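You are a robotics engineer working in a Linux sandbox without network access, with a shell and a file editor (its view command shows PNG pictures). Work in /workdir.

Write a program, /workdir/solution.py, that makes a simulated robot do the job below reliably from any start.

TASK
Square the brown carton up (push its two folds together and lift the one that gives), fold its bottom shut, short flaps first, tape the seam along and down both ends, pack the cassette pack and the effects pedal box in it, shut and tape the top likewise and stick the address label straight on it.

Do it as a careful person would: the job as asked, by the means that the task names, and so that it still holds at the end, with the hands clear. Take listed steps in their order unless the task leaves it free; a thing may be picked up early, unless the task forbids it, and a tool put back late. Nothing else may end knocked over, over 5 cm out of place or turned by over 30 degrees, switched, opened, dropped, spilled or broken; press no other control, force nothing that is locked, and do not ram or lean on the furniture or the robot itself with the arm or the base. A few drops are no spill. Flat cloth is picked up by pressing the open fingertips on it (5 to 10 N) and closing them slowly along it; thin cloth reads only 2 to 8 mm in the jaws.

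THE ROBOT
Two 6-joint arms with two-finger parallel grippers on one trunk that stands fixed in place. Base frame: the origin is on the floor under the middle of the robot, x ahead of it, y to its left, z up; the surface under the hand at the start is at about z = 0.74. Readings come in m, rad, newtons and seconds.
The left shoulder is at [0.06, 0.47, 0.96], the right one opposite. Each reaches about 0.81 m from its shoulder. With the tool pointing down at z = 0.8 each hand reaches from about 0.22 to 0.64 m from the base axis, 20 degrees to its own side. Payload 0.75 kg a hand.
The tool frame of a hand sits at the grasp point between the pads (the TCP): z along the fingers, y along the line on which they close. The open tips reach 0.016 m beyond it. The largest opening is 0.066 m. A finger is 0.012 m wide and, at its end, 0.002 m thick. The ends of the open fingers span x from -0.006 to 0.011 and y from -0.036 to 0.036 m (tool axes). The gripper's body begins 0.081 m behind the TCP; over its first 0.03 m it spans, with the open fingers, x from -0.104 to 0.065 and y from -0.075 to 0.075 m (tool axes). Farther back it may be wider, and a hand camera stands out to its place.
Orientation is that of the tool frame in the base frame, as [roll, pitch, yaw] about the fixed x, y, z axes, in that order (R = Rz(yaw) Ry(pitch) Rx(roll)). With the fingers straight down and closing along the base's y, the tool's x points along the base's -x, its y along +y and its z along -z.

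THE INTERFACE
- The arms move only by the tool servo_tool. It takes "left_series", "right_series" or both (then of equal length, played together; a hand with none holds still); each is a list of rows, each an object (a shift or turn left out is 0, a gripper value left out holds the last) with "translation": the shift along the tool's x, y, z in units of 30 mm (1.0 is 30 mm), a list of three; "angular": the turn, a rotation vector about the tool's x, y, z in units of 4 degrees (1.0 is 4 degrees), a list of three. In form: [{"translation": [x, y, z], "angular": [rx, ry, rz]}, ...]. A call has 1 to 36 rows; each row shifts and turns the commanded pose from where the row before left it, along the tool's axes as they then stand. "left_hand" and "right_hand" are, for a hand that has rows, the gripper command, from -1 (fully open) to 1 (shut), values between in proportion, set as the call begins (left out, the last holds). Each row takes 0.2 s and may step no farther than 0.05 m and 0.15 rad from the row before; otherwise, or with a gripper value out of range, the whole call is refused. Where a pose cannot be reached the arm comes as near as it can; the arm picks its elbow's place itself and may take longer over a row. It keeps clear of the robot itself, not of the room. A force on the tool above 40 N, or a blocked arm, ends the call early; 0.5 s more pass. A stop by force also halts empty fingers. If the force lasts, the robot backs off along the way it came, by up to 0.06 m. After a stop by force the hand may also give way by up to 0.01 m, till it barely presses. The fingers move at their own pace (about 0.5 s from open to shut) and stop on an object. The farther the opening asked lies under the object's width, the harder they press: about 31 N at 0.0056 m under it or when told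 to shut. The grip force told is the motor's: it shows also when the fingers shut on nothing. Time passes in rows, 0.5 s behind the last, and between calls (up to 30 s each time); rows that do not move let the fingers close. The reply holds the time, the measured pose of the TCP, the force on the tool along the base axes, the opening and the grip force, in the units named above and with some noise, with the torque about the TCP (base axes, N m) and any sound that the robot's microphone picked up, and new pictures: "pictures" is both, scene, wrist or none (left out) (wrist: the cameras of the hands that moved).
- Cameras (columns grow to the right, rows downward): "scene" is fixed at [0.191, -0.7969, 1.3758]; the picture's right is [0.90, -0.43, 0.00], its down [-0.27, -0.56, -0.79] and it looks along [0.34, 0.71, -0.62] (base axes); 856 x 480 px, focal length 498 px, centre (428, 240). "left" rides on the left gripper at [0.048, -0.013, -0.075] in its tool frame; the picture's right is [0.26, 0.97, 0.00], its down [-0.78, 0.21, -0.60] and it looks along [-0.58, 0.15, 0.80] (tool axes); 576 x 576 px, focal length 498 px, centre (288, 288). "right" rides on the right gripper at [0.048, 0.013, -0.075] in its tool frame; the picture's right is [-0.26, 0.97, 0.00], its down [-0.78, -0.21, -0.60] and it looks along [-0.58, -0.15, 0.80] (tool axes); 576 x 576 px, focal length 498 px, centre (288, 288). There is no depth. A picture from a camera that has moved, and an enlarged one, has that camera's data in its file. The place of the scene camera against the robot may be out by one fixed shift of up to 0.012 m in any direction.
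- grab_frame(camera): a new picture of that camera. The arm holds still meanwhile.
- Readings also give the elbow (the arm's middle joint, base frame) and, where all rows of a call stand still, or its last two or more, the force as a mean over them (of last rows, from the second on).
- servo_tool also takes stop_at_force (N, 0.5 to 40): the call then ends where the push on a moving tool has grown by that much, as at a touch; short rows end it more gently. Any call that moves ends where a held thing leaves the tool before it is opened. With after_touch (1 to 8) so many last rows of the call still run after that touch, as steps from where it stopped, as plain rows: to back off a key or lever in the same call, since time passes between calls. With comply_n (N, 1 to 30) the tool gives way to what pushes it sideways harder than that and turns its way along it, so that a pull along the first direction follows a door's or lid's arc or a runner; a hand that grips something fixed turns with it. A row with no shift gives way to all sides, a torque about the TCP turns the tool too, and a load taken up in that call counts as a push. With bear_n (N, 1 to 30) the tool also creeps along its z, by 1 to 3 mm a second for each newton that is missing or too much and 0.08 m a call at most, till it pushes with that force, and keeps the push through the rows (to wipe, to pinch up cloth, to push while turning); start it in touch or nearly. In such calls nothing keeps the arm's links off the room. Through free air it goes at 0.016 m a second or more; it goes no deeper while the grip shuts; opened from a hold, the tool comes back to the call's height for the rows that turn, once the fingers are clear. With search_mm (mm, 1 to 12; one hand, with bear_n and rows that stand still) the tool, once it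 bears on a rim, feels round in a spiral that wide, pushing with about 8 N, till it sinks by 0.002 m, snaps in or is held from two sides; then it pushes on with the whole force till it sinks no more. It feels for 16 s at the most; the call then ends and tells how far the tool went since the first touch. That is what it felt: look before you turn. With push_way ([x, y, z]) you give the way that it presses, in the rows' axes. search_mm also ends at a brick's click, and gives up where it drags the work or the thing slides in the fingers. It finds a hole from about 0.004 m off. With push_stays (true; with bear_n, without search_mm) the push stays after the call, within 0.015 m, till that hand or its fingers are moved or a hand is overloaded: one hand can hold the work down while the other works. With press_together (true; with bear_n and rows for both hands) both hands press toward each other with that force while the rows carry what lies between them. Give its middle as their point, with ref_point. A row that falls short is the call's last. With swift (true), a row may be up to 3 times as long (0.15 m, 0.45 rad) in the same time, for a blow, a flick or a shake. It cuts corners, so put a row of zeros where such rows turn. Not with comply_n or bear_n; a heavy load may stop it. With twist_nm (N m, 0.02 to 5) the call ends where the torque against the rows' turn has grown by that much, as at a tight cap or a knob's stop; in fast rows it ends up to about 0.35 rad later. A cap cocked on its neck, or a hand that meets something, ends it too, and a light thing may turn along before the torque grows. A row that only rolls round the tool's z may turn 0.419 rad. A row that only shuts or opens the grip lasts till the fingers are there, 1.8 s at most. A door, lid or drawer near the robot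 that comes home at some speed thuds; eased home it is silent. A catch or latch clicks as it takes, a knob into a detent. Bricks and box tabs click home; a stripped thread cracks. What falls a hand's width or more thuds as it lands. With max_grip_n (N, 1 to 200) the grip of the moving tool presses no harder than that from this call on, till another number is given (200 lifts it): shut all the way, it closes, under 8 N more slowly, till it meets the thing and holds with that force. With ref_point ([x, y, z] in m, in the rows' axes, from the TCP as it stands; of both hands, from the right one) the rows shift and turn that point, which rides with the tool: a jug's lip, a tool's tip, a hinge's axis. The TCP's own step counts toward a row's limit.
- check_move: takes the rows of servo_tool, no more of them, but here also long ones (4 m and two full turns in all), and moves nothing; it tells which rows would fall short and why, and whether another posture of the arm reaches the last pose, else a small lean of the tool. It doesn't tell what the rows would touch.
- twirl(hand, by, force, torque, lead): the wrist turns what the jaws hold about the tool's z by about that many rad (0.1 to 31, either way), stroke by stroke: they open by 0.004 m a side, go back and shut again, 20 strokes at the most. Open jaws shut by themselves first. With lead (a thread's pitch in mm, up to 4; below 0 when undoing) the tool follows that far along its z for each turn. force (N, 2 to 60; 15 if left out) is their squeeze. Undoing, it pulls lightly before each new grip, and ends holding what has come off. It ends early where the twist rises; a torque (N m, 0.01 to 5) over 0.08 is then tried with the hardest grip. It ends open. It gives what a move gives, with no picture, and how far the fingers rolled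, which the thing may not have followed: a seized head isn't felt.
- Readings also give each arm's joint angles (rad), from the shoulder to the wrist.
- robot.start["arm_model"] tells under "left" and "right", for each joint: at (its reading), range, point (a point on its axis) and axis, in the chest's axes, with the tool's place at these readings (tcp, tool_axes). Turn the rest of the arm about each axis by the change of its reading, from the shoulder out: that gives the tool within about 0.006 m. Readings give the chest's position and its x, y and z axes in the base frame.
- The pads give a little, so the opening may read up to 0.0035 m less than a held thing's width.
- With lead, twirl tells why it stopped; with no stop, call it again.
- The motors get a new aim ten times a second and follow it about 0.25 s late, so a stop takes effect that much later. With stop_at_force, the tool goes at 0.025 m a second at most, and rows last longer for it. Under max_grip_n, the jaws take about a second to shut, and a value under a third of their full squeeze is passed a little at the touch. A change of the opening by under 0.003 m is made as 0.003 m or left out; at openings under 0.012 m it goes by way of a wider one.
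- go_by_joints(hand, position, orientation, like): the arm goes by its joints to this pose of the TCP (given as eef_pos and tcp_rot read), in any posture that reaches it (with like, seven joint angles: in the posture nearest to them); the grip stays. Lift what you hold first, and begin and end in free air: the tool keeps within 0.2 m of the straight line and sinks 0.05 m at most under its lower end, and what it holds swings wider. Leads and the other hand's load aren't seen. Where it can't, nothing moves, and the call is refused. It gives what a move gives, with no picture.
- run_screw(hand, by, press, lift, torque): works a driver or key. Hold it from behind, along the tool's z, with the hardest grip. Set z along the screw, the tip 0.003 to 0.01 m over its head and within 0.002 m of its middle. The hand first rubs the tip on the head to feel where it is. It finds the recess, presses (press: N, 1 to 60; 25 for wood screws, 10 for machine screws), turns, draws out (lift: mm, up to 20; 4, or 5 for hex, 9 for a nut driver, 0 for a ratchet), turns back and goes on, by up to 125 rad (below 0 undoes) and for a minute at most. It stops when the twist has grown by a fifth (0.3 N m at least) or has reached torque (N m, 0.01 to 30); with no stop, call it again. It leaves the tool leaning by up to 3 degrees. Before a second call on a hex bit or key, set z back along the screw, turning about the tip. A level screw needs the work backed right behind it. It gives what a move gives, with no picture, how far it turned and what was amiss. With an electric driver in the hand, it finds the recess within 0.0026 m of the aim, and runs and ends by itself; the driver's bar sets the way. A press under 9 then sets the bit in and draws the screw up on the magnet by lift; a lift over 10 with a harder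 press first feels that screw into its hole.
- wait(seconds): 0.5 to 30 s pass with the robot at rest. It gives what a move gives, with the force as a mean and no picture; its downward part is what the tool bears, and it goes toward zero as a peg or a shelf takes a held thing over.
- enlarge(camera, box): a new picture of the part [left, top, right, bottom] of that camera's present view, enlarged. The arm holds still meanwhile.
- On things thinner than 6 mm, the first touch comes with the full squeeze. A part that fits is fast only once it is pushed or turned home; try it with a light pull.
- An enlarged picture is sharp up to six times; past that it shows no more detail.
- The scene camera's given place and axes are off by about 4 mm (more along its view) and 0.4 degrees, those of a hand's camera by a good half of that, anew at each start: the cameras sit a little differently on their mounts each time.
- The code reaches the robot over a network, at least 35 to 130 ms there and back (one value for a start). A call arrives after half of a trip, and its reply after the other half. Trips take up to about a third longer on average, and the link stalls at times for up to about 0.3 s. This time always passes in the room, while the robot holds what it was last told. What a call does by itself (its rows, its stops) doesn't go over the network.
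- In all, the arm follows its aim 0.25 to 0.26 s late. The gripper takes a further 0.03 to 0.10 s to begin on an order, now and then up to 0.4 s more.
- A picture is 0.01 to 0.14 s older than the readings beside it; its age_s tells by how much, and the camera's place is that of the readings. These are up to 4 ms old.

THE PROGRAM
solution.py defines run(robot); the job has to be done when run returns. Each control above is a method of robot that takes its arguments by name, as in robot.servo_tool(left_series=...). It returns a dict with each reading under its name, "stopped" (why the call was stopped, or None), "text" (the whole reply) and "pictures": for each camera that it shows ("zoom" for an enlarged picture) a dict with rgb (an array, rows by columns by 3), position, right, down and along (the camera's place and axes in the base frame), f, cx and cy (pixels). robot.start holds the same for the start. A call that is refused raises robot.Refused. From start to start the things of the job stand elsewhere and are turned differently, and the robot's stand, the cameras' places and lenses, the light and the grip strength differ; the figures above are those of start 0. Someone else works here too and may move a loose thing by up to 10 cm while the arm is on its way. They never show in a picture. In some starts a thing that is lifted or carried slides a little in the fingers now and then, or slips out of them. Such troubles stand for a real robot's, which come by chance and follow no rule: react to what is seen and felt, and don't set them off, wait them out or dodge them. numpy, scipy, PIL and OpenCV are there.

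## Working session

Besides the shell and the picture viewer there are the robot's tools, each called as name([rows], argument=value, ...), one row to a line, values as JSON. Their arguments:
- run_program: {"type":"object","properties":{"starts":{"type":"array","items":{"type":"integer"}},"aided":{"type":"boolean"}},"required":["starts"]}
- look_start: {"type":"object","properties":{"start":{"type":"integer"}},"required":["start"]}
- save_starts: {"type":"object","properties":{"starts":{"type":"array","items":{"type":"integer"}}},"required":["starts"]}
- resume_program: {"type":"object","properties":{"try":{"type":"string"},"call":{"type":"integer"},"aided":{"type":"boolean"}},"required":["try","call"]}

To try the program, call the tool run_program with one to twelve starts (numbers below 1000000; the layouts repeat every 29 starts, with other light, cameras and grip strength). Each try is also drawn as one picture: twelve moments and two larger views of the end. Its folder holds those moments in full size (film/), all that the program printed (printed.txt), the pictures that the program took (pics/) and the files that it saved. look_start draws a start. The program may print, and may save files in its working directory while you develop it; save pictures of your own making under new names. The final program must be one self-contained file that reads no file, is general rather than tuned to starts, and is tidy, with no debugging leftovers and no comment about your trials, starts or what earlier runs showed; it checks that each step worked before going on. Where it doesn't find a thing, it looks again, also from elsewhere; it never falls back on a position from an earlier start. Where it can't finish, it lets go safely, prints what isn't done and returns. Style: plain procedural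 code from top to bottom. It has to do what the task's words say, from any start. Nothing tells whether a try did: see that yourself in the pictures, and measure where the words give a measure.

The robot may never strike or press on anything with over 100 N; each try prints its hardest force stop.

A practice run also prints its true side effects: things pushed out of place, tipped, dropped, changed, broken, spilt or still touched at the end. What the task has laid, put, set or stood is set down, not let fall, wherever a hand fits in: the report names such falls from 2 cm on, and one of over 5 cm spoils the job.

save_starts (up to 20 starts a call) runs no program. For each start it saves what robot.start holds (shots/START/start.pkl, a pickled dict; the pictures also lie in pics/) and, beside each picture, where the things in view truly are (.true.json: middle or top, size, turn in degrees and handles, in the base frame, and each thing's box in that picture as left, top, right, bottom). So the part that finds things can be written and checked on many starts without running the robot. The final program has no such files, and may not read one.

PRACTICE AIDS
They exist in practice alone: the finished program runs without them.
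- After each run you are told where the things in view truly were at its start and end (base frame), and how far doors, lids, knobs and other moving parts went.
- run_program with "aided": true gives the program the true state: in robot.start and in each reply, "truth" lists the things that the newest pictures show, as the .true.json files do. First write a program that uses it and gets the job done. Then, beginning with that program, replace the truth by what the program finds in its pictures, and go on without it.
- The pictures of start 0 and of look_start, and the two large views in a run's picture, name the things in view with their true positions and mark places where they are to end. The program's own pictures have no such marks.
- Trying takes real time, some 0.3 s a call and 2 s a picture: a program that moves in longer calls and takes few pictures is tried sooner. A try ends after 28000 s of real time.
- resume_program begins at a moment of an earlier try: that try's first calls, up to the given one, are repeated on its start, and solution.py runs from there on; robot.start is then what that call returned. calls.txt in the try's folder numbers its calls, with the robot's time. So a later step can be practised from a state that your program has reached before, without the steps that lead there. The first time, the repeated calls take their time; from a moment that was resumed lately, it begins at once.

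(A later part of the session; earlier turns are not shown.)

```bash
cd /workdir; sed -n 110,230p f/55_poses.py; cat f/25_move.py
```

```text
    side = unit(S.d + S.f)
    return poised(on_carton(0.05, 0.042, TOP + 0.001 + z) + side * out, frame(lean(side, 58), -UP))


def gun_grip(pose, z=0.0, back=0.0, cant=0.0):
    """The right hand on the gun's handle. Higher up, it may be drawn back by a share of the height."""
    p, R = axes_of(pose, GUN_HEIGHT + z)
    return (p + R @ vec(-0.043 - back * max(z - 0.03, 0), -0.017, -0.004),
            turn(R[:, 0], cant) @ frame(lean(-R[:, 0], 40), R[:, 0]))


def with_gun(p, R, force=NO_FORCE):
    """The hand's pose that puts the gun at this place."""
    hand = R @ S.gun[1].T
    return p - hand @ S.gun[0], hand, force


def taping(s, z, rise, along=0.0, up=0.0):
    """The gun's roller at s and z over the seam, with the handle rising toward end A, and a force."""
    R = frame(-S.f, -S.d * cos(rise) - UP * sin(rise))
    return with_gun(on_carton(s, 0, TOP + z) - R @ ROLLER, R, S.d * along + UP * up)


def tape_way():
    at, r = END + ROLLER_RADIUS, ROLLER_RADIUS
    return [taping(*key) for key in ((-0.17, 0.05, 80), (-0.15, -0.02, 110), (-at, -0.055, 125), (-at, -0.01, 125),
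                                     (-0.098, 0.02, 80), (0.01, r, 70), (0.098, r, 45), (at + 0.012, 0.012, 38),
                                     (at, -0.055, 25), (at, -0.055, 55), (0.148, -0.065, 55), *TAPE_EXIT)]


def clamping(h, middle, yaw, roll, gap=0.0, force=0.0):
    """The hands on the two ends: the right one is the pivot, and the left one rolls the carton."""
    d = heading(yaw)
    if h == LEFT:
        across = turn(d, roll - 25) @ UP
        R = frame(-d * cos(6 * across[2]) - across * sin(6 * across[2]), across)
    else:
        side = unit(UP - np.cross(d, UP))
        R = frame(d * cos(33) - side * sin(33), np.cross(d, side) * -np.sign(np.cross(d, side)[2]))
    return (*poised(middle - SIDE[h] * d * (END + gap + 0.001), R, x=0.001), SIDE[h] * d * force)


def flip_keys(pose, site):
    """The middle (x, y, z), yaw, roll, gap and force of the clamp that turns the carton over."""
    here, there, yaw = pose[:2], site[:2], pose[2] + wrap(site[2] - pose[2])
    return [*((*here, 0.848, pose[2], 0, gap, force) for gap, force in ((0.03, 0), (0.012, 0), (0, 0), (0, 10))),
            (*here, 0.88, pose[2], 0, 0, 10), *((*there, 0.91, yaw, roll, 0, 10) for roll in range(0, -181, -20)),
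            *((*there, 0.8105, yaw, -180, gap, force) for gap, force in ((0, 10), (0, 0), (0.02, 0)))]


def flip_poses(h, keys):
    return [clamping(h, vec(key[:3]), *key[3:]) for key in keys]


LOAD_GRIP, LOAD_LIFT = {PEDAL: 0.047, CASSETTE: 0.066}, 0.225
LOAD_WAY = {PEDAL: [(-0.055, 0.19, 19, 15), (-0.062, 0.04, 19, 15), (-0.062, 0.012, 19, 27), (-0.062, 0.001, 19, 27)],
            CASSETTE: [(0.008, 0.19, 0, 15), (0.008, 0.03, 0, 15), (0.008, 0.006, 0, 27), (-0.003, 0.006, 0, 27),
                       (-0.003, -0.001, 0, 27)]}


def loading_grip(name, pose, z=0.0):
    """The right hand on one of the goods. It leans toward the robot, and more so high up."""
    u = heading(pose[2]) * np.sign(heading(pose[2]) @ S.f)
    return at_height(pose, TABLE + LOAD_GRIP[name] + z) + u * 0.02, frame(lean(-u, 27 + 20 * (z > 0.1)), -UP)


def loading(name, s, z, tilt, slant):
    """One of the goods over the carton's floor, tilted about a lower edge so that the hand fits in."""
    edge = at_height(on_carton(s, 0.035, 0), FLOOR + z) + S.d * np.sign(tilt) * GOODS[name][1] / 2
    level = at_height(on_carton(s, 0.035, 0), FLOOR + z + LOAD_GRIP[name]), frame(lean(-S.f, slant), -UP)
    return turned(level, edge, -S.f, tilt)


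def loading_way(name):
    return [loading(name, *key) for key in LOAD_WAY[name]]


def carrying(name, pose, z, by, slant, cant=0.0):
    """A hand on the top of one of the goods, leaning along it and across it. A far lean has the camera below."""
    u = heading(pose[2] + by)
    p = at_height(pose, TABLE + GOODS[name][2] - 0.015 + shallower(cant) + z) + u * 0.045 * sin(slant) ** 2
    return p + np.cross(u, UP) * 0.01 * sin(cant), turn(u, cant) @ frame(lean(u, slant), u * np.sign(slant - 30))


def shallower(cant):
    return 0.0005 * abs(cant)


LABEL_SIDE = -0.034
LAY = [(0.03, 0.11), (0.027, 0.07), (0.027, 0.055), (0.035, 0.035), (0.041, 0.02), (0.043, 0.01)]


def label_grip(point, along, pitch, skew):
    """The left hand on the label's free end, from where the label runs along this way."""
    R = frame(lean(-along, 90 - pitch), np.cross(UP, along))
    return poised(point, R @ turn(vec(0, 1, 0), skew))


def peeling(pose, skew):
    along = -heading(pose[2])
    end = at_height(pose, FEEDER_TOP) - along * (LABEL_LENGTH / 2 - 0.013)
    return [label_grip(end - along * back + UP * z, along, 15, skew)
            for back, z in ((0.05, 0.05), (0.03, 0), (0, 0), (0.01, 0.003), (0.03, 0.01), (0.06, 0.02), (0.11, 0.04),
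                            (0.11, 0.14))]


def laying(s, z, skew):
    return label_grip(on_carton(s, LABEL_SIDE, TOP + z), -S.d, 25, skew)


def dabbing(s, z):
    """The right hand's half open fingertips on the label."""
    return poised(on_carton(s, LABEL_SIDE, TOP + z), frame(lean(-S.d, 8), -S.d))


# ---------------------------------------------------------------- moving
# A pose is (position, axes) or (position, axes, force that the hand is to exert).

FRICTION = vec(2.4, 8.2, 6.8, 2.7, 3.8, 3.5) / 1000      # how far friction keeps each joint behind its aim
SAG = vec(0, 3.6, 1.9, 12.5, 4.8, 20) / 1000             # give per N m of the arm's own weight
STIFFNESS = vec(260, 285, 300, 48, 90, 12)               # N m per radian
NO_FORCE = np.zeros(3)
FULL_SQUEEZE = 200


def joint_signs(h):
    return vec(SIDE[h], 1, 1, SIDE[h], 1, SIDE[h])


def read_pose(h):
    return vec(S.reply[h + '_eef_pos']), Rotation.from_euler('xyz', S.reply[h + '_tcp_rot']).as_matrix()


def take_readings(reply):
    """Notes where the arms are. The coarse joint readings are refined with the pose reading."""
    S.reply = reply
    S.heard += reply.get('heard') or ''
    for h in HANDS:
        q = vec(reply[h + '_joint angles'])[[0, 1, 3, 4, 5, 6]] * joint_signs(h)
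        (p, R), (p0, R0), J = read_pose(h), tool_pose(h, q), jacobian(h, q)
        miss = np.r_[p - p0, rotvec(R @ R0.T)]
        S.q[h] = q + J.T @ np.linalg.solve(J @ J.T + np.diag([0.003] * 3 + [0.1] * 3), miss) + S.offset[h]
        S.width[h] = reply[h + '_width']


def where(h):
    return tool_pose(h, S.q[h])


def aim(h):
    return tool_pose(h, S.goal[h])


def aim_here(h):
    """Starts afresh from where the arm has got to, as the robot does after a stop."""
    S.goal[h], S.way[h], S.trim[h], S.bend[h] = S.q[h], np.zeros(6), np.zeros(6), np.zeros(6)
    S.sent[h] = tool_pose(h, command(h, S.q[h], NO_FORCE))


def command(h, q, force):
    """The posture to ask for, so that the soft joints rest at q while the hand exerts the force."""
    elbow, wrist = links(h, q)[2:]
    outward = heading(np.degrees(q[0]))
    upper, fore = (elbow - SHOULDER[h]) @ outward, (wrist - elbow) @ outward
    own = torques(h, q, UP * 7.85, vec(-0.008, 0, -0.11)) - vec(0, 10.8 * upper + 3.4 * fore, 3.4 * fore, 0, 0, 0)
    push = torques(h, q, force, S.contact[h])
    load = torques(h, q, UP * S.load[h][0], S.load[h][1])
    bend = push / STIFFNESS
    S.way[h] = np.clip(S.way[h] + (q - S.goal[h] + 0.15 * (bend - S.bend[h])) / 0.0015, -1, 1)
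    S.goal[h], S.bend[h], S.force[h] = q, bend, force
    friction = FRICTION + vec(0, 0.00155 * abs(own + push + load)[1], 0, 0, 0, 0)
    return q - S.offset[h] + S.trim[h] + SAG * own + bend + load / STIFFNESS + friction * S.way[h]


def line(a, b, step, spin, count=1):
    """The poses after a, up to b, at most a step and a spin (degrees) apart."""
    (p, R, F), (p2, R2, F2) = (*a, NO_FORCE)[:3], (*b, NO_FORCE)[:3]
    w = rotvec(R.T @ R2)
    count = int(np.ceil(max(count, norm(p2 - p) / step, np.degrees(norm(w)) / spin, norm(F2 - F) / 2.5)))
    return [(p + (p2 - p) * t, R @ rot(w * t), F + (F2 - F) * t) for t in np.arange(1, count + 1) / count]


def through(poses, step=0.02, spin=6):
    return [pose for a, b in zip(poses, poses[1:]) for pose in line(a, b, step, spin)]


def path(h, *poses, step=0.02, spin=6):
    """The rows from the hand's present aim through the poses."""
    return through([(*aim(h), S.force[h]), *poses], step, spin)


def check_grips():
    for h in HANDS:
        if S.width[h] < 0.5 * S.gripped[h]:
            S.gripped[h] = 0
            raise Trouble(f'something slipped out of the {h} hand')


def was_stopped():
    """Tells whether the last call ended early for a harmless reason. Any other reason is trouble."""
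    stopped = S.reply['stopped']
    for h in HANDS if stopped else ():
        aim_here(h)
    check_grips()
    if stopped and 'left the tool' not in stopped:
        raise Trouble('a hand met something')
    return bool(stopped)


def as_row(a, b):
    return {'translation': (a[1].T @ (b[0] - a[0]) / 0.03).tolist(),
            'angular': (np.degrees(rotvec(a[1].T @ b[1])) / 4).tolist()}


def play(paths, grips=None, tries=6, **options):
    """Plays lists of poses, one list a hand, together. grips gives openings to go to."""
    count = max(len(poses) for poses in paths.values())
    paths = {h: poses + poses[-1:] * (count - len(poses)) for h, poses in paths.items()}
    joints = {h: follow(h, S.goal[h], poses) for h, poses in paths.items()}
    if any(plan is None for plan in joints.values()) or not tries:
        raise Trouble('a pose cannot be reached')
    resting = {h: [(*aim(h), S.force[h])] * count for h in HANDS}
    sent, steps = {h: [S.sent[h]] for h in paths}, []
    for k in range(count):
        asked = {h: tool_pose(h, command(h, joints[h][k], (*paths[h][k], NO_FORCE)[2])) for h in paths}
        parts = max(len(line(sent[h][-1], asked[h], 0.048, 8.3)) for h in paths)
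        steps += [k] * parts
        for h in paths:
            sent[h] += [pose[:2] for pose in line(sent[h][-1], asked[h], 0.048, 8.3, parts)]
            S.sent[h] = sent[h][-1]
    hands = {h + '_hand': float(np.clip(1 - 2 * width / WIDE, -1, 1)) for h, width in (grips or {}).items()}
    S.gripped.update({h: 0 for h in grips or {}})
    for k in range(0, len(steps), 36):
        rows = {h + '_series': list(map(as_row, sent[h][k:k + 36], sent[h][k + 1:])) for h in paths}
        take_readings(S.robot.servo_tool(**rows, **hands, **options))
        short = dict(re.findall(r'(left|right) hand out of reach.*?row (\d+)', S.reply['text']))
        if short and not S.reply['stopped']:
            row = k + min(map(int, short.values()))
            return fall_short({h: sent[h][row - (h in short):] for h in paths},
                              {h: joints[h][steps[row - 1]] for h in paths})
        if was_stopped():
            row = re.search(r'row (\d+)', S.reply['stopped'])
            done = steps[min(k + int(row[1]) - 1, len(steps) - 1) if row else k]
            rest = {h: poses[done:done + 1] + poses[done:] for h, poses in (resting | paths).items()}
            return play(rest, grips, tries - 1)


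def fall_short(rest, goals):
    """The robot has ended a move at the first of these poses. That will do if the last one is near."""
    for h, poses in rest.items():
        S.sent[h], S.goal[h] = poses[0], goals[h]
    check_grips()
    if max(norm(poses[-1][0] - poses[0][0]) for poses in rest.values()) > 0.016:
        raise Trouble('a pose cannot be reached')


def move(h, *poses, step=0.02, spin=6, grip_to=None):
    play({h: path(h, *poses, step=step, spin=spin)}, None if grip_to is None else {h: grip_to})


def shift(h, by, step=0.02):
    move(h, moved(aim(h), by), step=step)


def grip(h, width, squeeze=FULL_SQUEEZE):
    play({h: [(*aim(h), S.force[h])] * 2}, {h: width}, max_grip_n=squeeze)


def press(h, force):
    move(h, (*aim(h), force))


def lag(h):
    """How far the point with which the hand works stays behind its aim."""
    (p, R), (p2, R2) = aim(h), where(h)
    return p - p2 + (R - R2) @ S.contact[h]


def feel(h, pose, force, most=0.015):
    """Presses on the surface that should be at the pose, and tells how far off it really is."""
    way, off = unit(force), np.zeros(3)
    while norm(off) < most:
        move(h, (pose[0] + off, pose[1], force), step=0.005)
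        miss = lag(h) @ way
        off = off - way * miss
        if miss > -0.002:
            break
    if norm(off) > most:
        raise Trouble(f'the {h} hand did not meet what it felt for')
    move(h, (pose[0] + off, pose[1], force))
    return off


def poised(point, R, x=0.0, y=0.0):
    """The pose that puts the fingertips (or a point beside them) at a place."""
    return point - R @ vec(x, y, TIP), R


def moved(pose, by):
    return (pose[0] + by, *pose[1:])


def turned(pose, point, axis, angle):
    Q = turn(axis, angle)
    return (point + Q @ (pose[0] - point), Q @ pose[1], *pose[2:])


def settle(h, tolerance=0.0015):
    """In free air: corrects what friction has left of the last move."""
    play({h: [aim(h)] * 2})
    for _ in range(3):
        if norm(lag(h)) < tolerance:
            return
        miss = S.goal[h] - S.q[h]
        S.trim[h] = S.trim[h] + np.where(miss * S.way[h] > 0, np.clip(miss, -0.015, 0.015), 0)
        S.way[h] = np.where(np.abs(miss) > 0.002, np.sign(miss), S.way[h])
        play({h: [aim(h)] * 4})


def skim(h, poses):
    """Leads the hand closely over a surface, and corrects its height after each short step."""
    sunk = 0
    for pose in poses:
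        move(h, moved(pose, UP * sunk), step=0.004)
        sunk = lag(h)[2]


def pause(seconds):
    take_readings(S.robot.wait(seconds=seconds))


def hop(h, q, splits=4):
    """One move by the joints. A move that the robot refuses is made in two halves."""
    asked = command(h, q, NO_FORCE)
    p, R = S.sent[h] = tool_pose(h, asked)
    try:
        take_readings(S.robot.go_by_joints(hand=h, position=p.tolist(),
                                           orientation=Rotation.from_matrix(R).as_euler('xyz').tolist(),
                                           like=np.insert(asked * joint_signs(h), 2, 0).tolist()))
    except S.robot.Refused:
        aim_here(h)
        if not splits:
            raise Trouble(f'the {h} arm would not take a posture')
        hop(h, (S.q[h] + q) / 2, splits - 1)
        hop(h, q, splits - 1)
    was_stopped()


def travel(h, goal):
    """Takes the arm to a posture through free air."""
    way = route(h, goal)
    if way is None:
        raise Trouble(f'there is no free way for the {h} arm')
    for end in way:
        start = S.q[h]
        aim_here(h)
        for q in np.linspace(start, end, 2 + int(np.max(np.abs(end - start) / vec(0.7, 0.5, 0.6, 1.6, 1, 3))))[1:]:
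            hop(h, q)


def is_smooth(plan):
    return plan is not None and np.abs(np.diff(plan, axis=0)).max(initial=0) < 0.6


def plans(h, poses):
    """The arrays of postures, one for each way of bending the wrist, that lead through the poses."""
    rows = [poses[0]] + through(poses, 0.03, 8)
    found = [follow(h, q, rows) for q in postures(h, *poses[0][:2])]
    return [q for q in found if is_smooth(q)]


def ease(h, plan):
    """How far a plan stays from the joint limits and from the stretched wrist."""
    return min(slack(h, plan), np.abs(plan[:, 4]).min() + 0.15, 0.35)


def approach(h, *poses, grip_to=None):
    """Travels to the first pose, in a posture from which the hand can go on through the others."""
    options = plans(h, poses)
    if not options:
        raise Trouble(f'a place is out of reach of the {h} hand')
    if grip_to is not None:
        grip(h, grip_to)
    travel(h, max(options, key=lambda q: ease(h, q) - 0.02 * np.abs(q[0] - S.q[h]).sum())[0])


def bring(h, *poses):
    """Like approach, but in a straight line where that can be done."""
    first = path(h, poses[0])
    plan = follow(h, S.goal[h], first + through(poses))
    if is_smooth(plan) and clearance(h, plan[:len(first)]).min() > 0.012:
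        move(h, poses[0], spin=4)
    else:
        approach(h, *poses)


def take_up(h, balls=(), weight=0.0, middle=NO_FORCE):
    """Notes what the hand carries (in tool axes), or that it carries nothing."""
    S.gripped[h] = S.width[h] if weight else 0
    S.carried[h], S.load[h], S.contact[h] = vec(balls).reshape(-1, 4), (weight, middle), vec(0, 0, TIP)


def in_tool(h, balls):
    p, R = where(h)
    return np.column_stack([(balls[:, :3] - p) @ R, balls[:, 3]])
```

```bash
cd /workdir; cat f/30_see.py; grep -n "GOODS\[" f/*.py; grep -n "def wake" -A32 f/40_cal.py
```

```text
# ---------------------------------------------------------------- seeing

SCENE = 'scene'


def mount(h):
    """Where a hand's camera sits, in tool axes."""
    s = SIDE[h]
    return vec(0.048, 0.013 * s, -0.075), frame(vec(-0.579, -0.153 * s, 0.801), vec(-0.255 * s, 0.967, 0))


def view_of(shot, camera):
    """A picture with its camera's pose as the robot reports it."""
    R = frame(vec(shot['along']), vec(shot['right']))
    return SimpleNamespace(rgb=shot['rgb'], camera=camera, p=vec(shot['position']), R=R, f=shot['f'],
                           middle=vec(shot['cx'], shot['cy']) - 0.5,
                           q={h: S.q[h] - S.offset[h] for h in HANDS}, width=dict(S.width))


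def true_pose(view, offset, errors):
    """The camera's real pose, given the joint offsets and the errors of the cameras' mounts."""
    error = errors[view.camera]
    p, R = view.p + view.R @ error[:3], view.R @ rot(error[3:])
    if view.camera == SCENE:
        return p, R
    q = view.q[view.camera]
    (a, b), (Ra, Rb) = tool_pose(view.camera, vec(q, q + offset[view.camera]))
    return b + Rb @ Ra.T @ (p - a), Rb @ Ra.T @ R


def corrected(view):
    p, R = true_pose(view, S.offset, S.camera_error)
    return SimpleNamespace(**{**vars(view), 'p': p, 'R': R})


def raw_view(camera):
    return view_of(S.robot.grab_frame(camera=camera)['pictures'][camera], camera)


def picture(camera):
    return corrected(raw_view(camera))


def raw_close_up(point, radius):
    """An enlarged scene picture that shows a ball of this radius."""
    scene = corrected(S.scene)
    size = vec(scene.rgb.shape[1::-1])
    half = np.minimum(size / size[1] * radius * scene.f / ((point - scene.p) @ scene.R[:, 2]), size / 2)
    middle = np.clip(project(scene, point), half, size - half)
    box = [int(round(x)) for x in np.r_[middle - half, middle + half]]
    return view_of(S.robot.enlarge(camera=SCENE, box=box)['pictures']['zoom'], SCENE)


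def close_up(point, radius):
    return corrected(raw_close_up(point, radius))


def project(view, points):
    d = (points - view.p) @ view.R
    return view.middle + view.f * d[..., :2] / np.maximum(d[..., 2:], 0.01)


def inside(view, pixels, margin=2):
    return ((pixels > margin) & (pixels < vec(view.rgb.shape[1::-1]) - margin - 1)).all(-1)


def sample(image, pixels):
    """The image's values at an array of pixel positions."""
    flat = pixels.reshape(-1, 2).astype(np.float32)
    padded = np.resize(flat, (len(flat) // 1000 + 1, 1000, 2))
    values = cv2.remap(image, padded, None, cv2.INTER_LINEAR, borderMode=cv2.BORDER_REPLICATE)
    return values.reshape(-1, *image.shape[2:])[:len(flat)].reshape(pixels.shape[:-1] + image.shape[2:])


def behind_balls(eye, points, centres, radii):
    """Which points are hidden from the eye by the balls."""
    rays, centres = unit(points - eye), centres - eye
    along = rays @ centres.T
    return (((centres ** 2).sum(-1) - along ** 2 < radii ** 2) & (along > 0)
            & (along < norm(points - eye)[:, None])).any(1)


def behind_arms(view, points):
    hidden = np.zeros(len(points), bool)
    for h in HANDS:
        centres, radii = arm_balls(h, (view.q[h] + S.offset[h])[None], view.width[h], carried=False)
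        apart = norm(centres[0] - view.p) > radii + 0.012
        hidden |= behind_balls(view.p, points, centres[0][apart], radii[apart] * 1.1 + 0.002)
    return hidden


def looking(h, eye, target, roll):
    """The tool pose that puts the hand's camera at the eye, turned toward the target."""
    along = unit(target - eye)
    p, R = mount(h)
    R = frame(along, turn(along, roll) @ np.cross(along, vec(0.6, 0.1, 0.8))) @ R.T
    return eye - R @ p, R


def tints(rgb):
    """Redness, yellowness and brightness, all as logarithms."""
    r, g, b = np.moveaxis(np.log(cv2.GaussianBlur(rgb.astype(np.float32), (0, 0), 0.8) + 5), -1, 0)
    return np.dstack([r - g, g - b, g])


def table_tint(views):
    points = grid(np.arange(0.35, 0.65, 0.01), np.arange(-0.65, 0.25, 0.01), [TABLE])
    pixels = [project(view, points) for view in views]
    values = np.vstack([sample(tints(view.rgb), at)[inside(view, at)] for view, at in zip(views, pixels)])
    return np.median(values[values[:, 1] > np.percentile(values[:, 1], 85) - 0.15], 0)


def ramp(x, zero, one):
    return np.clip((x - zero) / (one - zero), 0, 1)


def placed(points, poses):
    """The points of a thing that stands at (x, y, yaw), for one pose or an array of them."""
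    poses = vec(poses)
    R = about_axis(2, np.radians(poses[..., 2]))
    return points @ np.swapaxes(R, -1, -2) + (poses * vec(1, 1, 0))[..., None, :]


def match(view, marks, poses):
    """For each pose (x, y, yaw), how well a thing's marks (map, points, weight) agree with a picture."""
    pixels = [project(view, placed(points, poses)) for _, points, _ in marks]
    return sum(weight * (sample(values, at) * inside(view, at)).mean(-1)
               for (values, _, weight), at in zip(marks, pixels))


def scan(view, marks, low, high, allowed=lambda poses: True):
    """The pose in a range that matches best, and its score."""
    count = int(np.clip(np.prod((vec(high) - low) / vec(0.016, 0.016, 12)), 3000, 90000))
    poses, spread = S.rng.uniform(low, high, (count, 3)), vec(0.012, 0.012, 8)
    for _ in range(6):
        scores = np.concatenate([match(view, marks, poses[k:k + 5000]) for k in range(0, len(poses), 5000)])
        scores = scores * allowed(poses)
        best = poses[np.argsort(-scores)[:100]]
        poses = np.vstack([best, np.clip(np.repeat(best, 25, 0) + S.rng.normal(0, spread, (2500, 3)), low, high)])
        spread = spread * 0.6
    return best[0], scores.max()


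# ---------------------------------------------------------------- fitting shapes to edges
# A shape is a function from a list of numbers to (faces, lines): the parallelograms that
# can hide something, and the lines along which the picture should show an edge.

def face(corner, a, b):
    return vec(corner, corner + a, corner + a + b, corner + b)


def faces_of(box):
    middle, R, half = box
    e = 2 * (R * half).T
    low = middle - e.sum(0) / 2
    return vec([face(low + k * e[i], e[i - 1], e[i - 2]) for i in range(3) for k in (0, 1)])


def outline(loops):
    return np.stack([loops, np.roll(loops, -1, -2)], -2).reshape(-1, 2, 3)


def behind_faces(eye, points, faces):
    a, b = faces[:, 1] - faces[:, 0], faces[:, 3] - faces[:, 0]
    local = np.linalg.inv(np.stack([a, b, unit(np.cross(a, b))], -1))
    start = np.einsum('fij,fj->fi', local, eye - faces[:, 0])
    end = np.einsum('fij,nfj->nfi', local, points[:, None] - faces[:, 0])
    crosses = (start[:, 2] * end[..., 2] < 0) & (np.abs(end[..., 2]) > 0.001)
    share = start[:, 2] / np.where(crosses, start[:, 2] - end[..., 2], 1)
    hit = start[:, :2] + share[..., None] * (end - start)[..., :2]
    return (crosses & (np.abs(hit - 0.5) < 0.495).all(-1)).any(1)


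def visible(view, points, faces, name):
    others = [faces_of(box) for other, boxes in S.things.items() if other not in (name, 'unseen') for box in boxes]
    return (inside(view, project(view, points), 4) & ((points - view.p) @ view.R[:, 2] > 0.03)
            & ~behind_arms(view, points) & ~behind_faces(view.p, points, np.vstack([faces, *others])))


def cut_up(shape, x):
    """A function that gives the ends of the shape's lines, cut into short pieces."""
    lines = shape(x)[1]
    single = np.unique(np.round(lines.mean(1) * 2000 + 0.123), axis=0, return_index=True)[1]
    counts = np.maximum(np.round(norm(lines[single, 1] - lines[single, 0]) / 0.014), 1).astype(int)
    index = np.repeat(single, counts)
    shares = np.vstack([(np.arange(n)[:, None] + vec(0, 1)) / n for n in counts])[..., None]
    return lambda y: (lambda ends: ends[:, :1] + shares * (ends[:, 1:] - ends[:, :1]))(shape(y)[1][index])


def edge_profiles(view, ends, reach):
    """How much of an edge the picture shows at each pixel across each piece, from 0 to 1."""
    if not hasattr(view, 'levels'):
        view.levels = np.log(cv2.GaussianBlur(view.rgb.astype('f4'), (0, 0), 0.7) + 10)
    a, b = np.moveaxis(project(view, ends), 1, 0)
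    normals = unit((b - a)[:, ::-1] * vec(1, -1) + 1e-9)
    along = a[:, None] + np.linspace(0.05, 0.95, 8)[:, None] * (b - a)[:, None]
    across = np.arange(-reach - 1, reach + 2)[:, None] * normals[:, None]
    levels = sample(view.levels, along[:, None] + across[:, :, None]).mean(2)
    steps = levels[:, 2:] - levels[:, :-2]
    steps = norm(steps) + 2 * norm(steps - steps.mean(-1, keepdims=True))
    apart = (a + b)[:, None] / 2 - (a + b) / 2
    beside = (np.abs((apart * normals).sum(-1)) < 3.5) & (np.abs(normals @ normals.T) > 0.95)
    shared = (beside * np.maximum(1 - norm(apart) / (norm(b - a) + 1), 0)).sum(0)
    return steps / (steps + 0.12), normals, np.minimum(norm(b - a) / 8, 1) / shared


def fit(views, shape, guess, spread, name, rounds=(1, 0.5, 0.2, 0.08)):
    """The numbers near the guess with which the shape's lines lie best on the pictures' edges.

    Also gives the score of the fit, in all and for each visible piece of line.
    """
    guess, spread = vec(guess), vec(spread)
    x, pieces = guess, cut_up(shape, guess)
    for scale in rounds:
        ends = pieces(x)
        nudged = vec([pieces(x + step).mean(1) for step in np.diag(spread * 0.01)])
        tables, slopes, length = [], [], 0
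        for view in views:
            seen = visible(view, ends.mean(1), shape(x)[0], name)
            if seen.any():
                profiles, normals, weights = edge_profiles(view, ends[seen], 60)
                shifts = project(view, nudged[:, seen]) - project(view, ends[seen].mean(1))
                slopes.append((shifts * normals).sum(-1) * 100)
                profiles = profiles - cv2.blur(profiles, (25, 1))
                slop = max(0.0008, 0.004 * scale) * view.f / norm(ends.mean((0, 1)) - view.p)
                tables.append(weights[:, None] * cv2.GaussianBlur(
                    cv2.dilate(profiles, np.ones((1, 1 + 2 * int(slop)))), (0, 0), max(0.7, slop / 2), sigmaY=0.01))
                length += weights.sum()
        if length < 8:
            return guess, 0, 0
        table, slope = np.vstack(tables), np.hstack(slopes)
        table[:, [0, -1]] = 0
        steps = S.rng.normal(0, scale, (1500, len(x))) * S.rng.uniform(0, 1.3, (1500, 1))
        for k in range(6):
            columns = np.clip(np.round(steps @ slope) + 60, 0, 120).astype(int)
            scores = table[np.arange(len(table)), columns].sum(1)
            order = np.argsort(0.25 * (((x - guess) / spread + steps) ** 2).sum(1) - scores)[:20]
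            best, score = steps[order], scores[order[0]]
            change = S.rng.normal(0, scale * 0.5 * 0.65 ** k, (500, len(x))) * (S.rng.random((500, len(x))) < 0.6)
            steps = np.vstack([best, np.repeat(best, 25, 0) + change])
        x = x + best[0] * spread
    return x, score - 0.06 * length, score / length


def best_fit(views, shape, guesses, spread, name):
    rough = [fit(views, shape, guess, spread, name, (1, 0.3)) for guess in guesses] if len(guesses) > 1 else []
    starts = [x for x, _, _ in sorted(rough, key=lambda found: -found[1])[:3]] or guesses
    return max((fit(views, shape, x, spread, name) for x in starts), key=lambda found: found[1])


f/50_find.py:22:        corners = [(GOODS[name] * vec(-0.5, -0.5, 0), GOODS[name] * vec(0.5, 0.5, 1))]
f/50_find.py:102:        colour, (a, b, c) = COLOUR[name], GOODS[name]
f/50_find.py:390:    top = FLOOR + GOODS[name][2] - S.rim
f/55_poses.py:178:    edge = at_height(on_carton(s, 0.035, 0), FLOOR + z) + S.d * np.sign(tilt) * GOODS[name][1] / 2
f/55_poses.py:190:    p = at_height(pose, TABLE + GOODS[name][2] - 0.015 + shallower(cant) + z) + u * 0.045 * sin(slant) ** 2
f/60_carry.py:110:    pick(h, name, pose_at, WIDE, GOODS[name][1] - 0.0015, poses[1:])
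f/68_pack.py:51:    pick(RIGHT, name, partial(loading_grip, name), WIDE, GOODS[name][1] - 0.0015,
165:def wake(robot):
166-    vars(S).clear()
167-    S.robot, S.rng = robot, np.random.default_rng(0)
168-    for name in 'q width goal sent force way trim bend carried load contact rest pose held gripped way_out'.split():
169-        setattr(S, name, {})
170-    S.offset = {h: np.zeros(6) for h in HANDS}
171-    S.camera_error = {camera: np.zeros(6) for camera in (SCENE, LEFT, RIGHT)}
172-    S.things = {'unseen': [block(np.zeros(3), np.eye(3), (0.2, -0.9, 0), (1.1, 0.45, 0.82))],
173-                'wall': [block(np.zeros(3), np.eye(3), (0.95, -2, 0), (2, 2, 2))]}
174-    S.gap, S.over_fold, S.taped, S.heard = 0.04, 120, set(), ''
175-    take_readings(robot.start)
176-    S.scene = view_of(robot.start['pictures'][SCENE], SCENE)
177-    for h in HANDS:
178-        take_up(h)
179-        aim_here(h)
180-
181-
```

View /workdir/runs/128_start102/film.png

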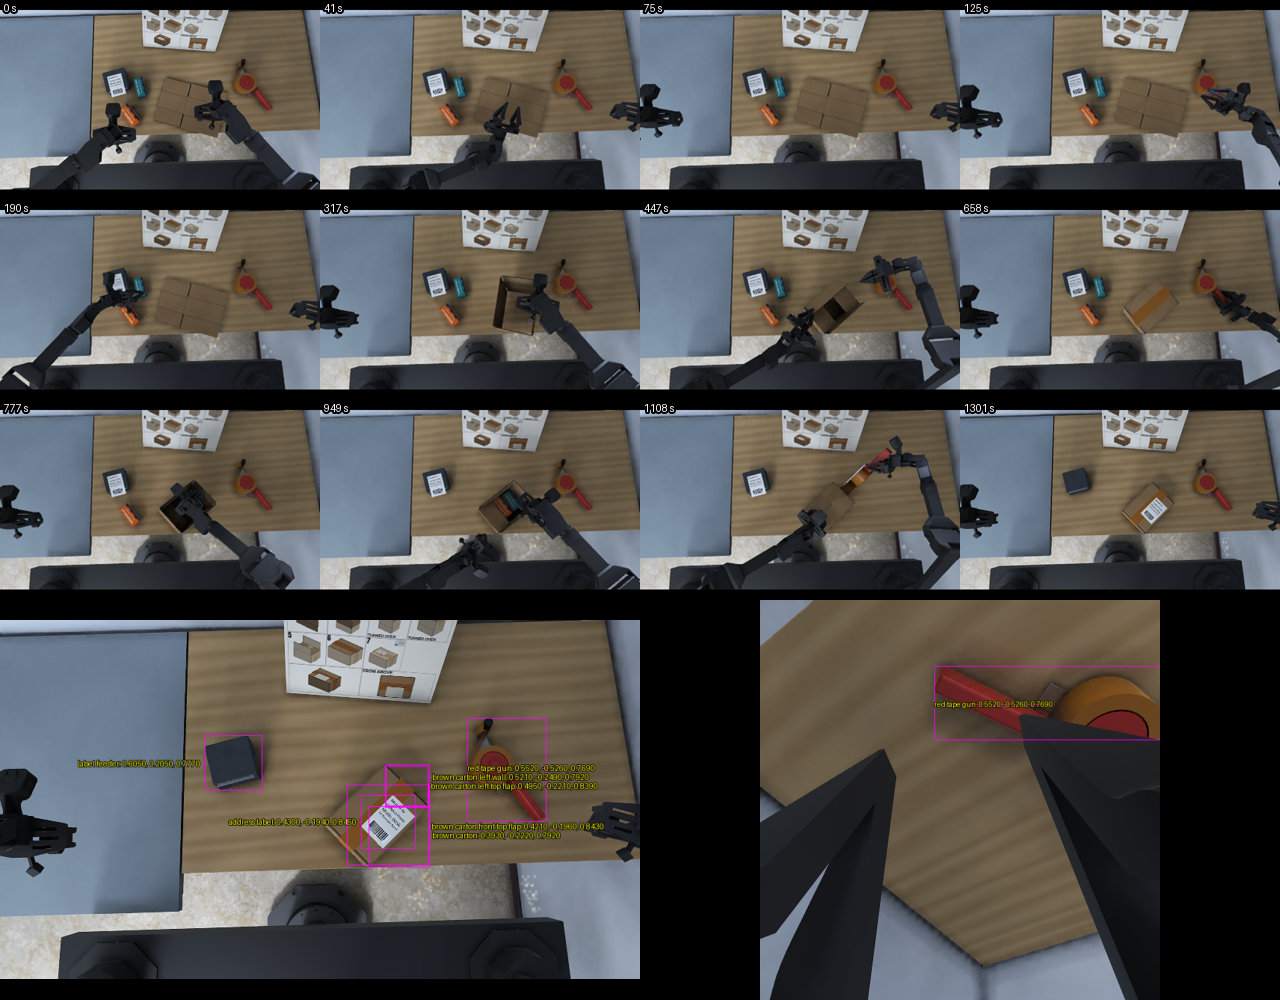

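```bash
cd /workdir; cat runs/128_start102/printed.txt; grep -l "slipped" runs/*/printed.txt runs/*/log.txt 2>/dev/null | head -30; cat f/20_arm.py | sed -n 1,154p
```

```text
Trying again, since something slipped out of the left hand.
The carton is packed, taped and labelled.
runs/120_start40/printed.txt
runs/126_start48/printed.txt
runs/128_start100/printed.txt
runs/128_start102/printed.txt
runs/120_start40/log.txt
runs/126_start48/log.txt
# ---------------------------------------------------------------- the arms

HANDS = LEFT, RIGHT = 'left', 'right'
OTHER = {LEFT: RIGHT, RIGHT: LEFT}
SIDE = {LEFT: -1.0, RIGHT: 1.0}
SHOULDER = {LEFT: vec(0.06, 0.47, 0.96), RIGHT: vec(0.06, -0.47, 0.96)}
UPPER_ARM, CRANK, FOREARM, HAND = 0.30585, 0.1959, 0.3, 0.1997
LOWEST = vec(-2.2, -1.815, 0.30, -3.05, -1.83, -3.05)
HIGHEST = vec(2.2, 1.22, 3.0, 3.05, 2.199, 3.05)
TIP = 0.016                # the fingertips lie this far beyond the TCP
WIDE = 0.066
TRUNK = [block(np.zeros(3), np.eye(3), (-0.3, -0.6, 0), (0.167, 0.6, 0.841)),
         block(np.zeros(3), np.eye(3), (-0.3, -0.6, 0), (0.06, 0.6, 0.9))]


def about_axis(axis, angle):
    i, j = (axis + 1) % 3, (axis + 2) % 3
    R = np.zeros(np.shape(angle) + (3, 3))
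    R[..., axis, axis] = 1
    R[..., i, i] = R[..., j, j] = np.cos(angle)
    R[..., j, i], R[..., i, j] = np.sin(angle), -np.sin(angle)
    return R


def links(h, q):
    """TCP, tool axes, elbow and wrist for one posture or for an array of them."""
    q = np.moveaxis(q, -1, 0)
    base = about_axis(2, q[0])
    elbow = SHOULDER[h] + (base @ about_axis(1, q[1] + CRANK))[..., 2] * UPPER_ARM
    fore = base @ about_axis(1, q[1] + q[2])
    wrist = elbow + fore[..., 2] * FOREARM
    R = fore @ about_axis(2, q[3]) @ about_axis(1, q[4]) @ about_axis(2, q[5])
    return wrist + R[..., 2] * HAND, R, elbow, wrist


def tool_pose(h, q):
    return links(h, q)[:2]


def postures(h, p, R):
    """The two postures (wrist bent either way) that give a pose, if it is in reach."""
    d = p - R[:, 2] * HAND - SHOULDER[h]
    far = norm(d)
    if not 0.05 < far < UPPER_ARM + FOREARM:
        return []
    q0, slope = np.arctan2(d[1], d[0]), np.arctan2(norm(d[:2]), d[2])
    q1 = slope - np.arccos((UPPER_ARM ** 2 + far ** 2 - FOREARM ** 2) / (2 * UPPER_ARM * far)) - CRANK
    q2 = slope + np.arccos((FOREARM ** 2 + far ** 2 - UPPER_ARM ** 2) / (2 * FOREARM * far)) - q1
    M = (about_axis(2, q0) @ about_axis(1, q1 + q2)).T @ R
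    q3, q4, q5 = np.arctan2(M[1, 2], M[0, 2]), np.arccos(np.clip(M[2, 2], -1, 1)), np.arctan2(M[2, 1], -M[2, 0])
    return [vec(q0, q1, q2, q3, q4, q5), wrap(vec(q0, q1, q2, q3 + np.pi, -q4, q5 + np.pi), 2 * np.pi)]


def slack(h, q):
    """How far the joints stay from their limits."""
    q = q - S.offset[h]
    return np.minimum(q - LOWEST, HIGHEST - q).min()


def follow(h, q, poses):
    """The postures that lead on from q through the poses, or None if the arm cannot follow."""
    out = []
    for pose in poses:
        options = postures(h, *pose[:2])
        if not options:
            return None
        step = min((wrap(option - q, 2 * np.pi) for option in options), key=lambda d: np.abs(d).sum())
        q = q + step
        if slack(h, q) < 0.02:
            return None
        out.append(q)
    return vec(out)


def jacobian(h, q):
    p, R, elbow, wrist = links(h, q)
    base = about_axis(2, q[0])
    fore = base @ about_axis(1, q[1] + q[2])
    axes = vec(UP, base[:, 1], base[:, 1], fore[:, 2], (fore @ about_axis(2, q[3]))[:, 1], R[:, 2])
    pivots = vec(SHOULDER[h], SHOULDER[h], elbow, wrist, wrist, wrist)
    return np.hstack([np.cross(axes, p - pivots), axes]).T


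def torques(h, q, force, point):
    """Joint torques for a force (base axes) that the tool exerts at a point (tool axes)."""
    return jacobian(h, q).T @ np.r_[force, np.cross(tool_pose(h, q)[1] @ point, force)]


# ---------------------------------------------------------------- keeping clear

def arm_balls(h, q, width, carried=True):
    """Centres and radii of balls that fill the arm and what it holds, for an array of postures."""
    finger = vec([0.002, 0.002, 0.011, 0.005], [0.006, 0.003, -0.003, 0.006], [-0.003, 0.003, -0.003, 0.006],
                 [0.009, 0.006, -0.02, 0.008], [-0.008, 0.006, -0.02, 0.008], [0.013, 0.009, -0.04, 0.011],
                 [-0.013, 0.009, -0.04, 0.011], [0.015, 0.012, -0.062, 0.014], [-0.015, 0.012, -0.062, 0.014])
    finger = finger + vec(0, width / 2, 0, 0)
    body = [[x, y, -0.095, 0.02] for x in (-0.009, 0.009) for y in (-0.06, -0.03, 0, 0.03, 0.06)]
    body += [[0.052, 0.013 * SIDE[h], -0.083, 0.02], [-0.08, 0, -0.112, 0.032], [-0.045, 0, -0.13, 0.018],
             [0, 0, -0.135, 0.038], [0, 0, -0.17, 0.038], [0, 0, -0.2, 0.038]]
    local = np.vstack([finger, finger * vec(1, -1, 1, 1), body, S.carried[h] if carried else np.zeros((0, 4))])
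    p, R, elbow, wrist = links(h, q)
    t = np.linspace(0.15, 1, 7)[:, None]
    centres = np.concatenate([p[:, None] + local[:, :3] @ np.swapaxes(R, 1, 2),
                              wrist[:, None] + t * (elbow - wrist)[:, None],
                              elbow[:, None] + t[:4] * (SHOULDER[h] - elbow)[:, None]], 1)
    return centres, np.r_[local[:, 3], [0.038] * 7, [0.045] * 4]


def clearance(h, q, skip=(), width=None, carried=True):
    """For each posture, the least distance from the arm to everything that is not skipped."""
    centres, radii = arm_balls(h, np.atleast_2d(q), S.width[h] if width is None else width, carried)
    gaps = [box_distance(centres, box) for name, boxes in S.things.items() if name not in skip for box in boxes]
    gaps += [box_distance(centres, box) for box in TRUNK if 'trunk' not in skip]
    if 'table' not in skip:
        gaps.append(centres[..., 2] - TABLE)
    if 'arm' not in skip:
        others, other_radii = arm_balls(OTHER[h], S.q[OTHER[h]][None], S.width[OTHER[h]])
        square = (centres ** 2).sum(-1)[..., None] + (others[0] ** 2).sum(-1) - 2 * centres @ others[0].T
        gaps.append((np.sqrt(np.maximum(square, 0)) - other_radii).min(-1))
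    return (np.min(gaps, 0) - radii).min(1)


def route(h, goal):
    """Postures by which the arm gets to the goal without touching anything, or None."""
    start = S.q[h]
    ends = [(q, min(S.gap, clearance(h, q)[0] - 0.003)) for q in (start, goal)]

    def free(a, b):
        steps = np.linspace(a, b, 2 + int(np.abs(b - a).max() / 0.04))
        need = np.min([np.minimum(S.gap, gap + 0.06 * np.abs(steps - q).max(1)) for q, gap in ends], 0)
        return (clearance(h, steps) >= need).all()

    def raised(q):
        p, R = tool_pose(h, q)
        higher = [follow(h, q, [(p + UP * z - R[:, 2] * back, R)]) for z in (0.05, 0.12, 0.2) for back in (0, 0.05)]
        higher = [x[0] for x in higher if x is not None] + [q - vec(0, a, 0, 0, 0, 0) for a in (0.2, 0.4, 0.7)]
        return [q] + [x for x in higher if slack(h, x) > 0.05 and free(q, x)]

    if free(start, goal):
        return [goal]
    outs, ins = raised(start), raised(goal)
    ways = [[a, b] for a in outs for b in ins]
    for _ in range(400):
        a, b = outs[S.rng.integers(len(outs))], ins[S.rng.integers(len(ins))]
        via = a + (b - a) * S.rng.uniform(0, 1, 6) + S.rng.normal(0, 0.3, 6) - vec(0, 0.2, 0, 0, 0, 0)
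        if slack(h, via) > 0.05:
            ways.append([a, via, b])
    weight = vec(3, 3, 2, 1, 1, 0.5)
    for way in sorted(ways, key=lambda w: norm(np.diff([start, *w, goal], axis=0) * weight).sum() + len(w)):
        if all(free(a, b) for a, b in zip(way, way[1:])):
            return [q for q in way if q is not start and q is not goal] + [goal]
    return None
```

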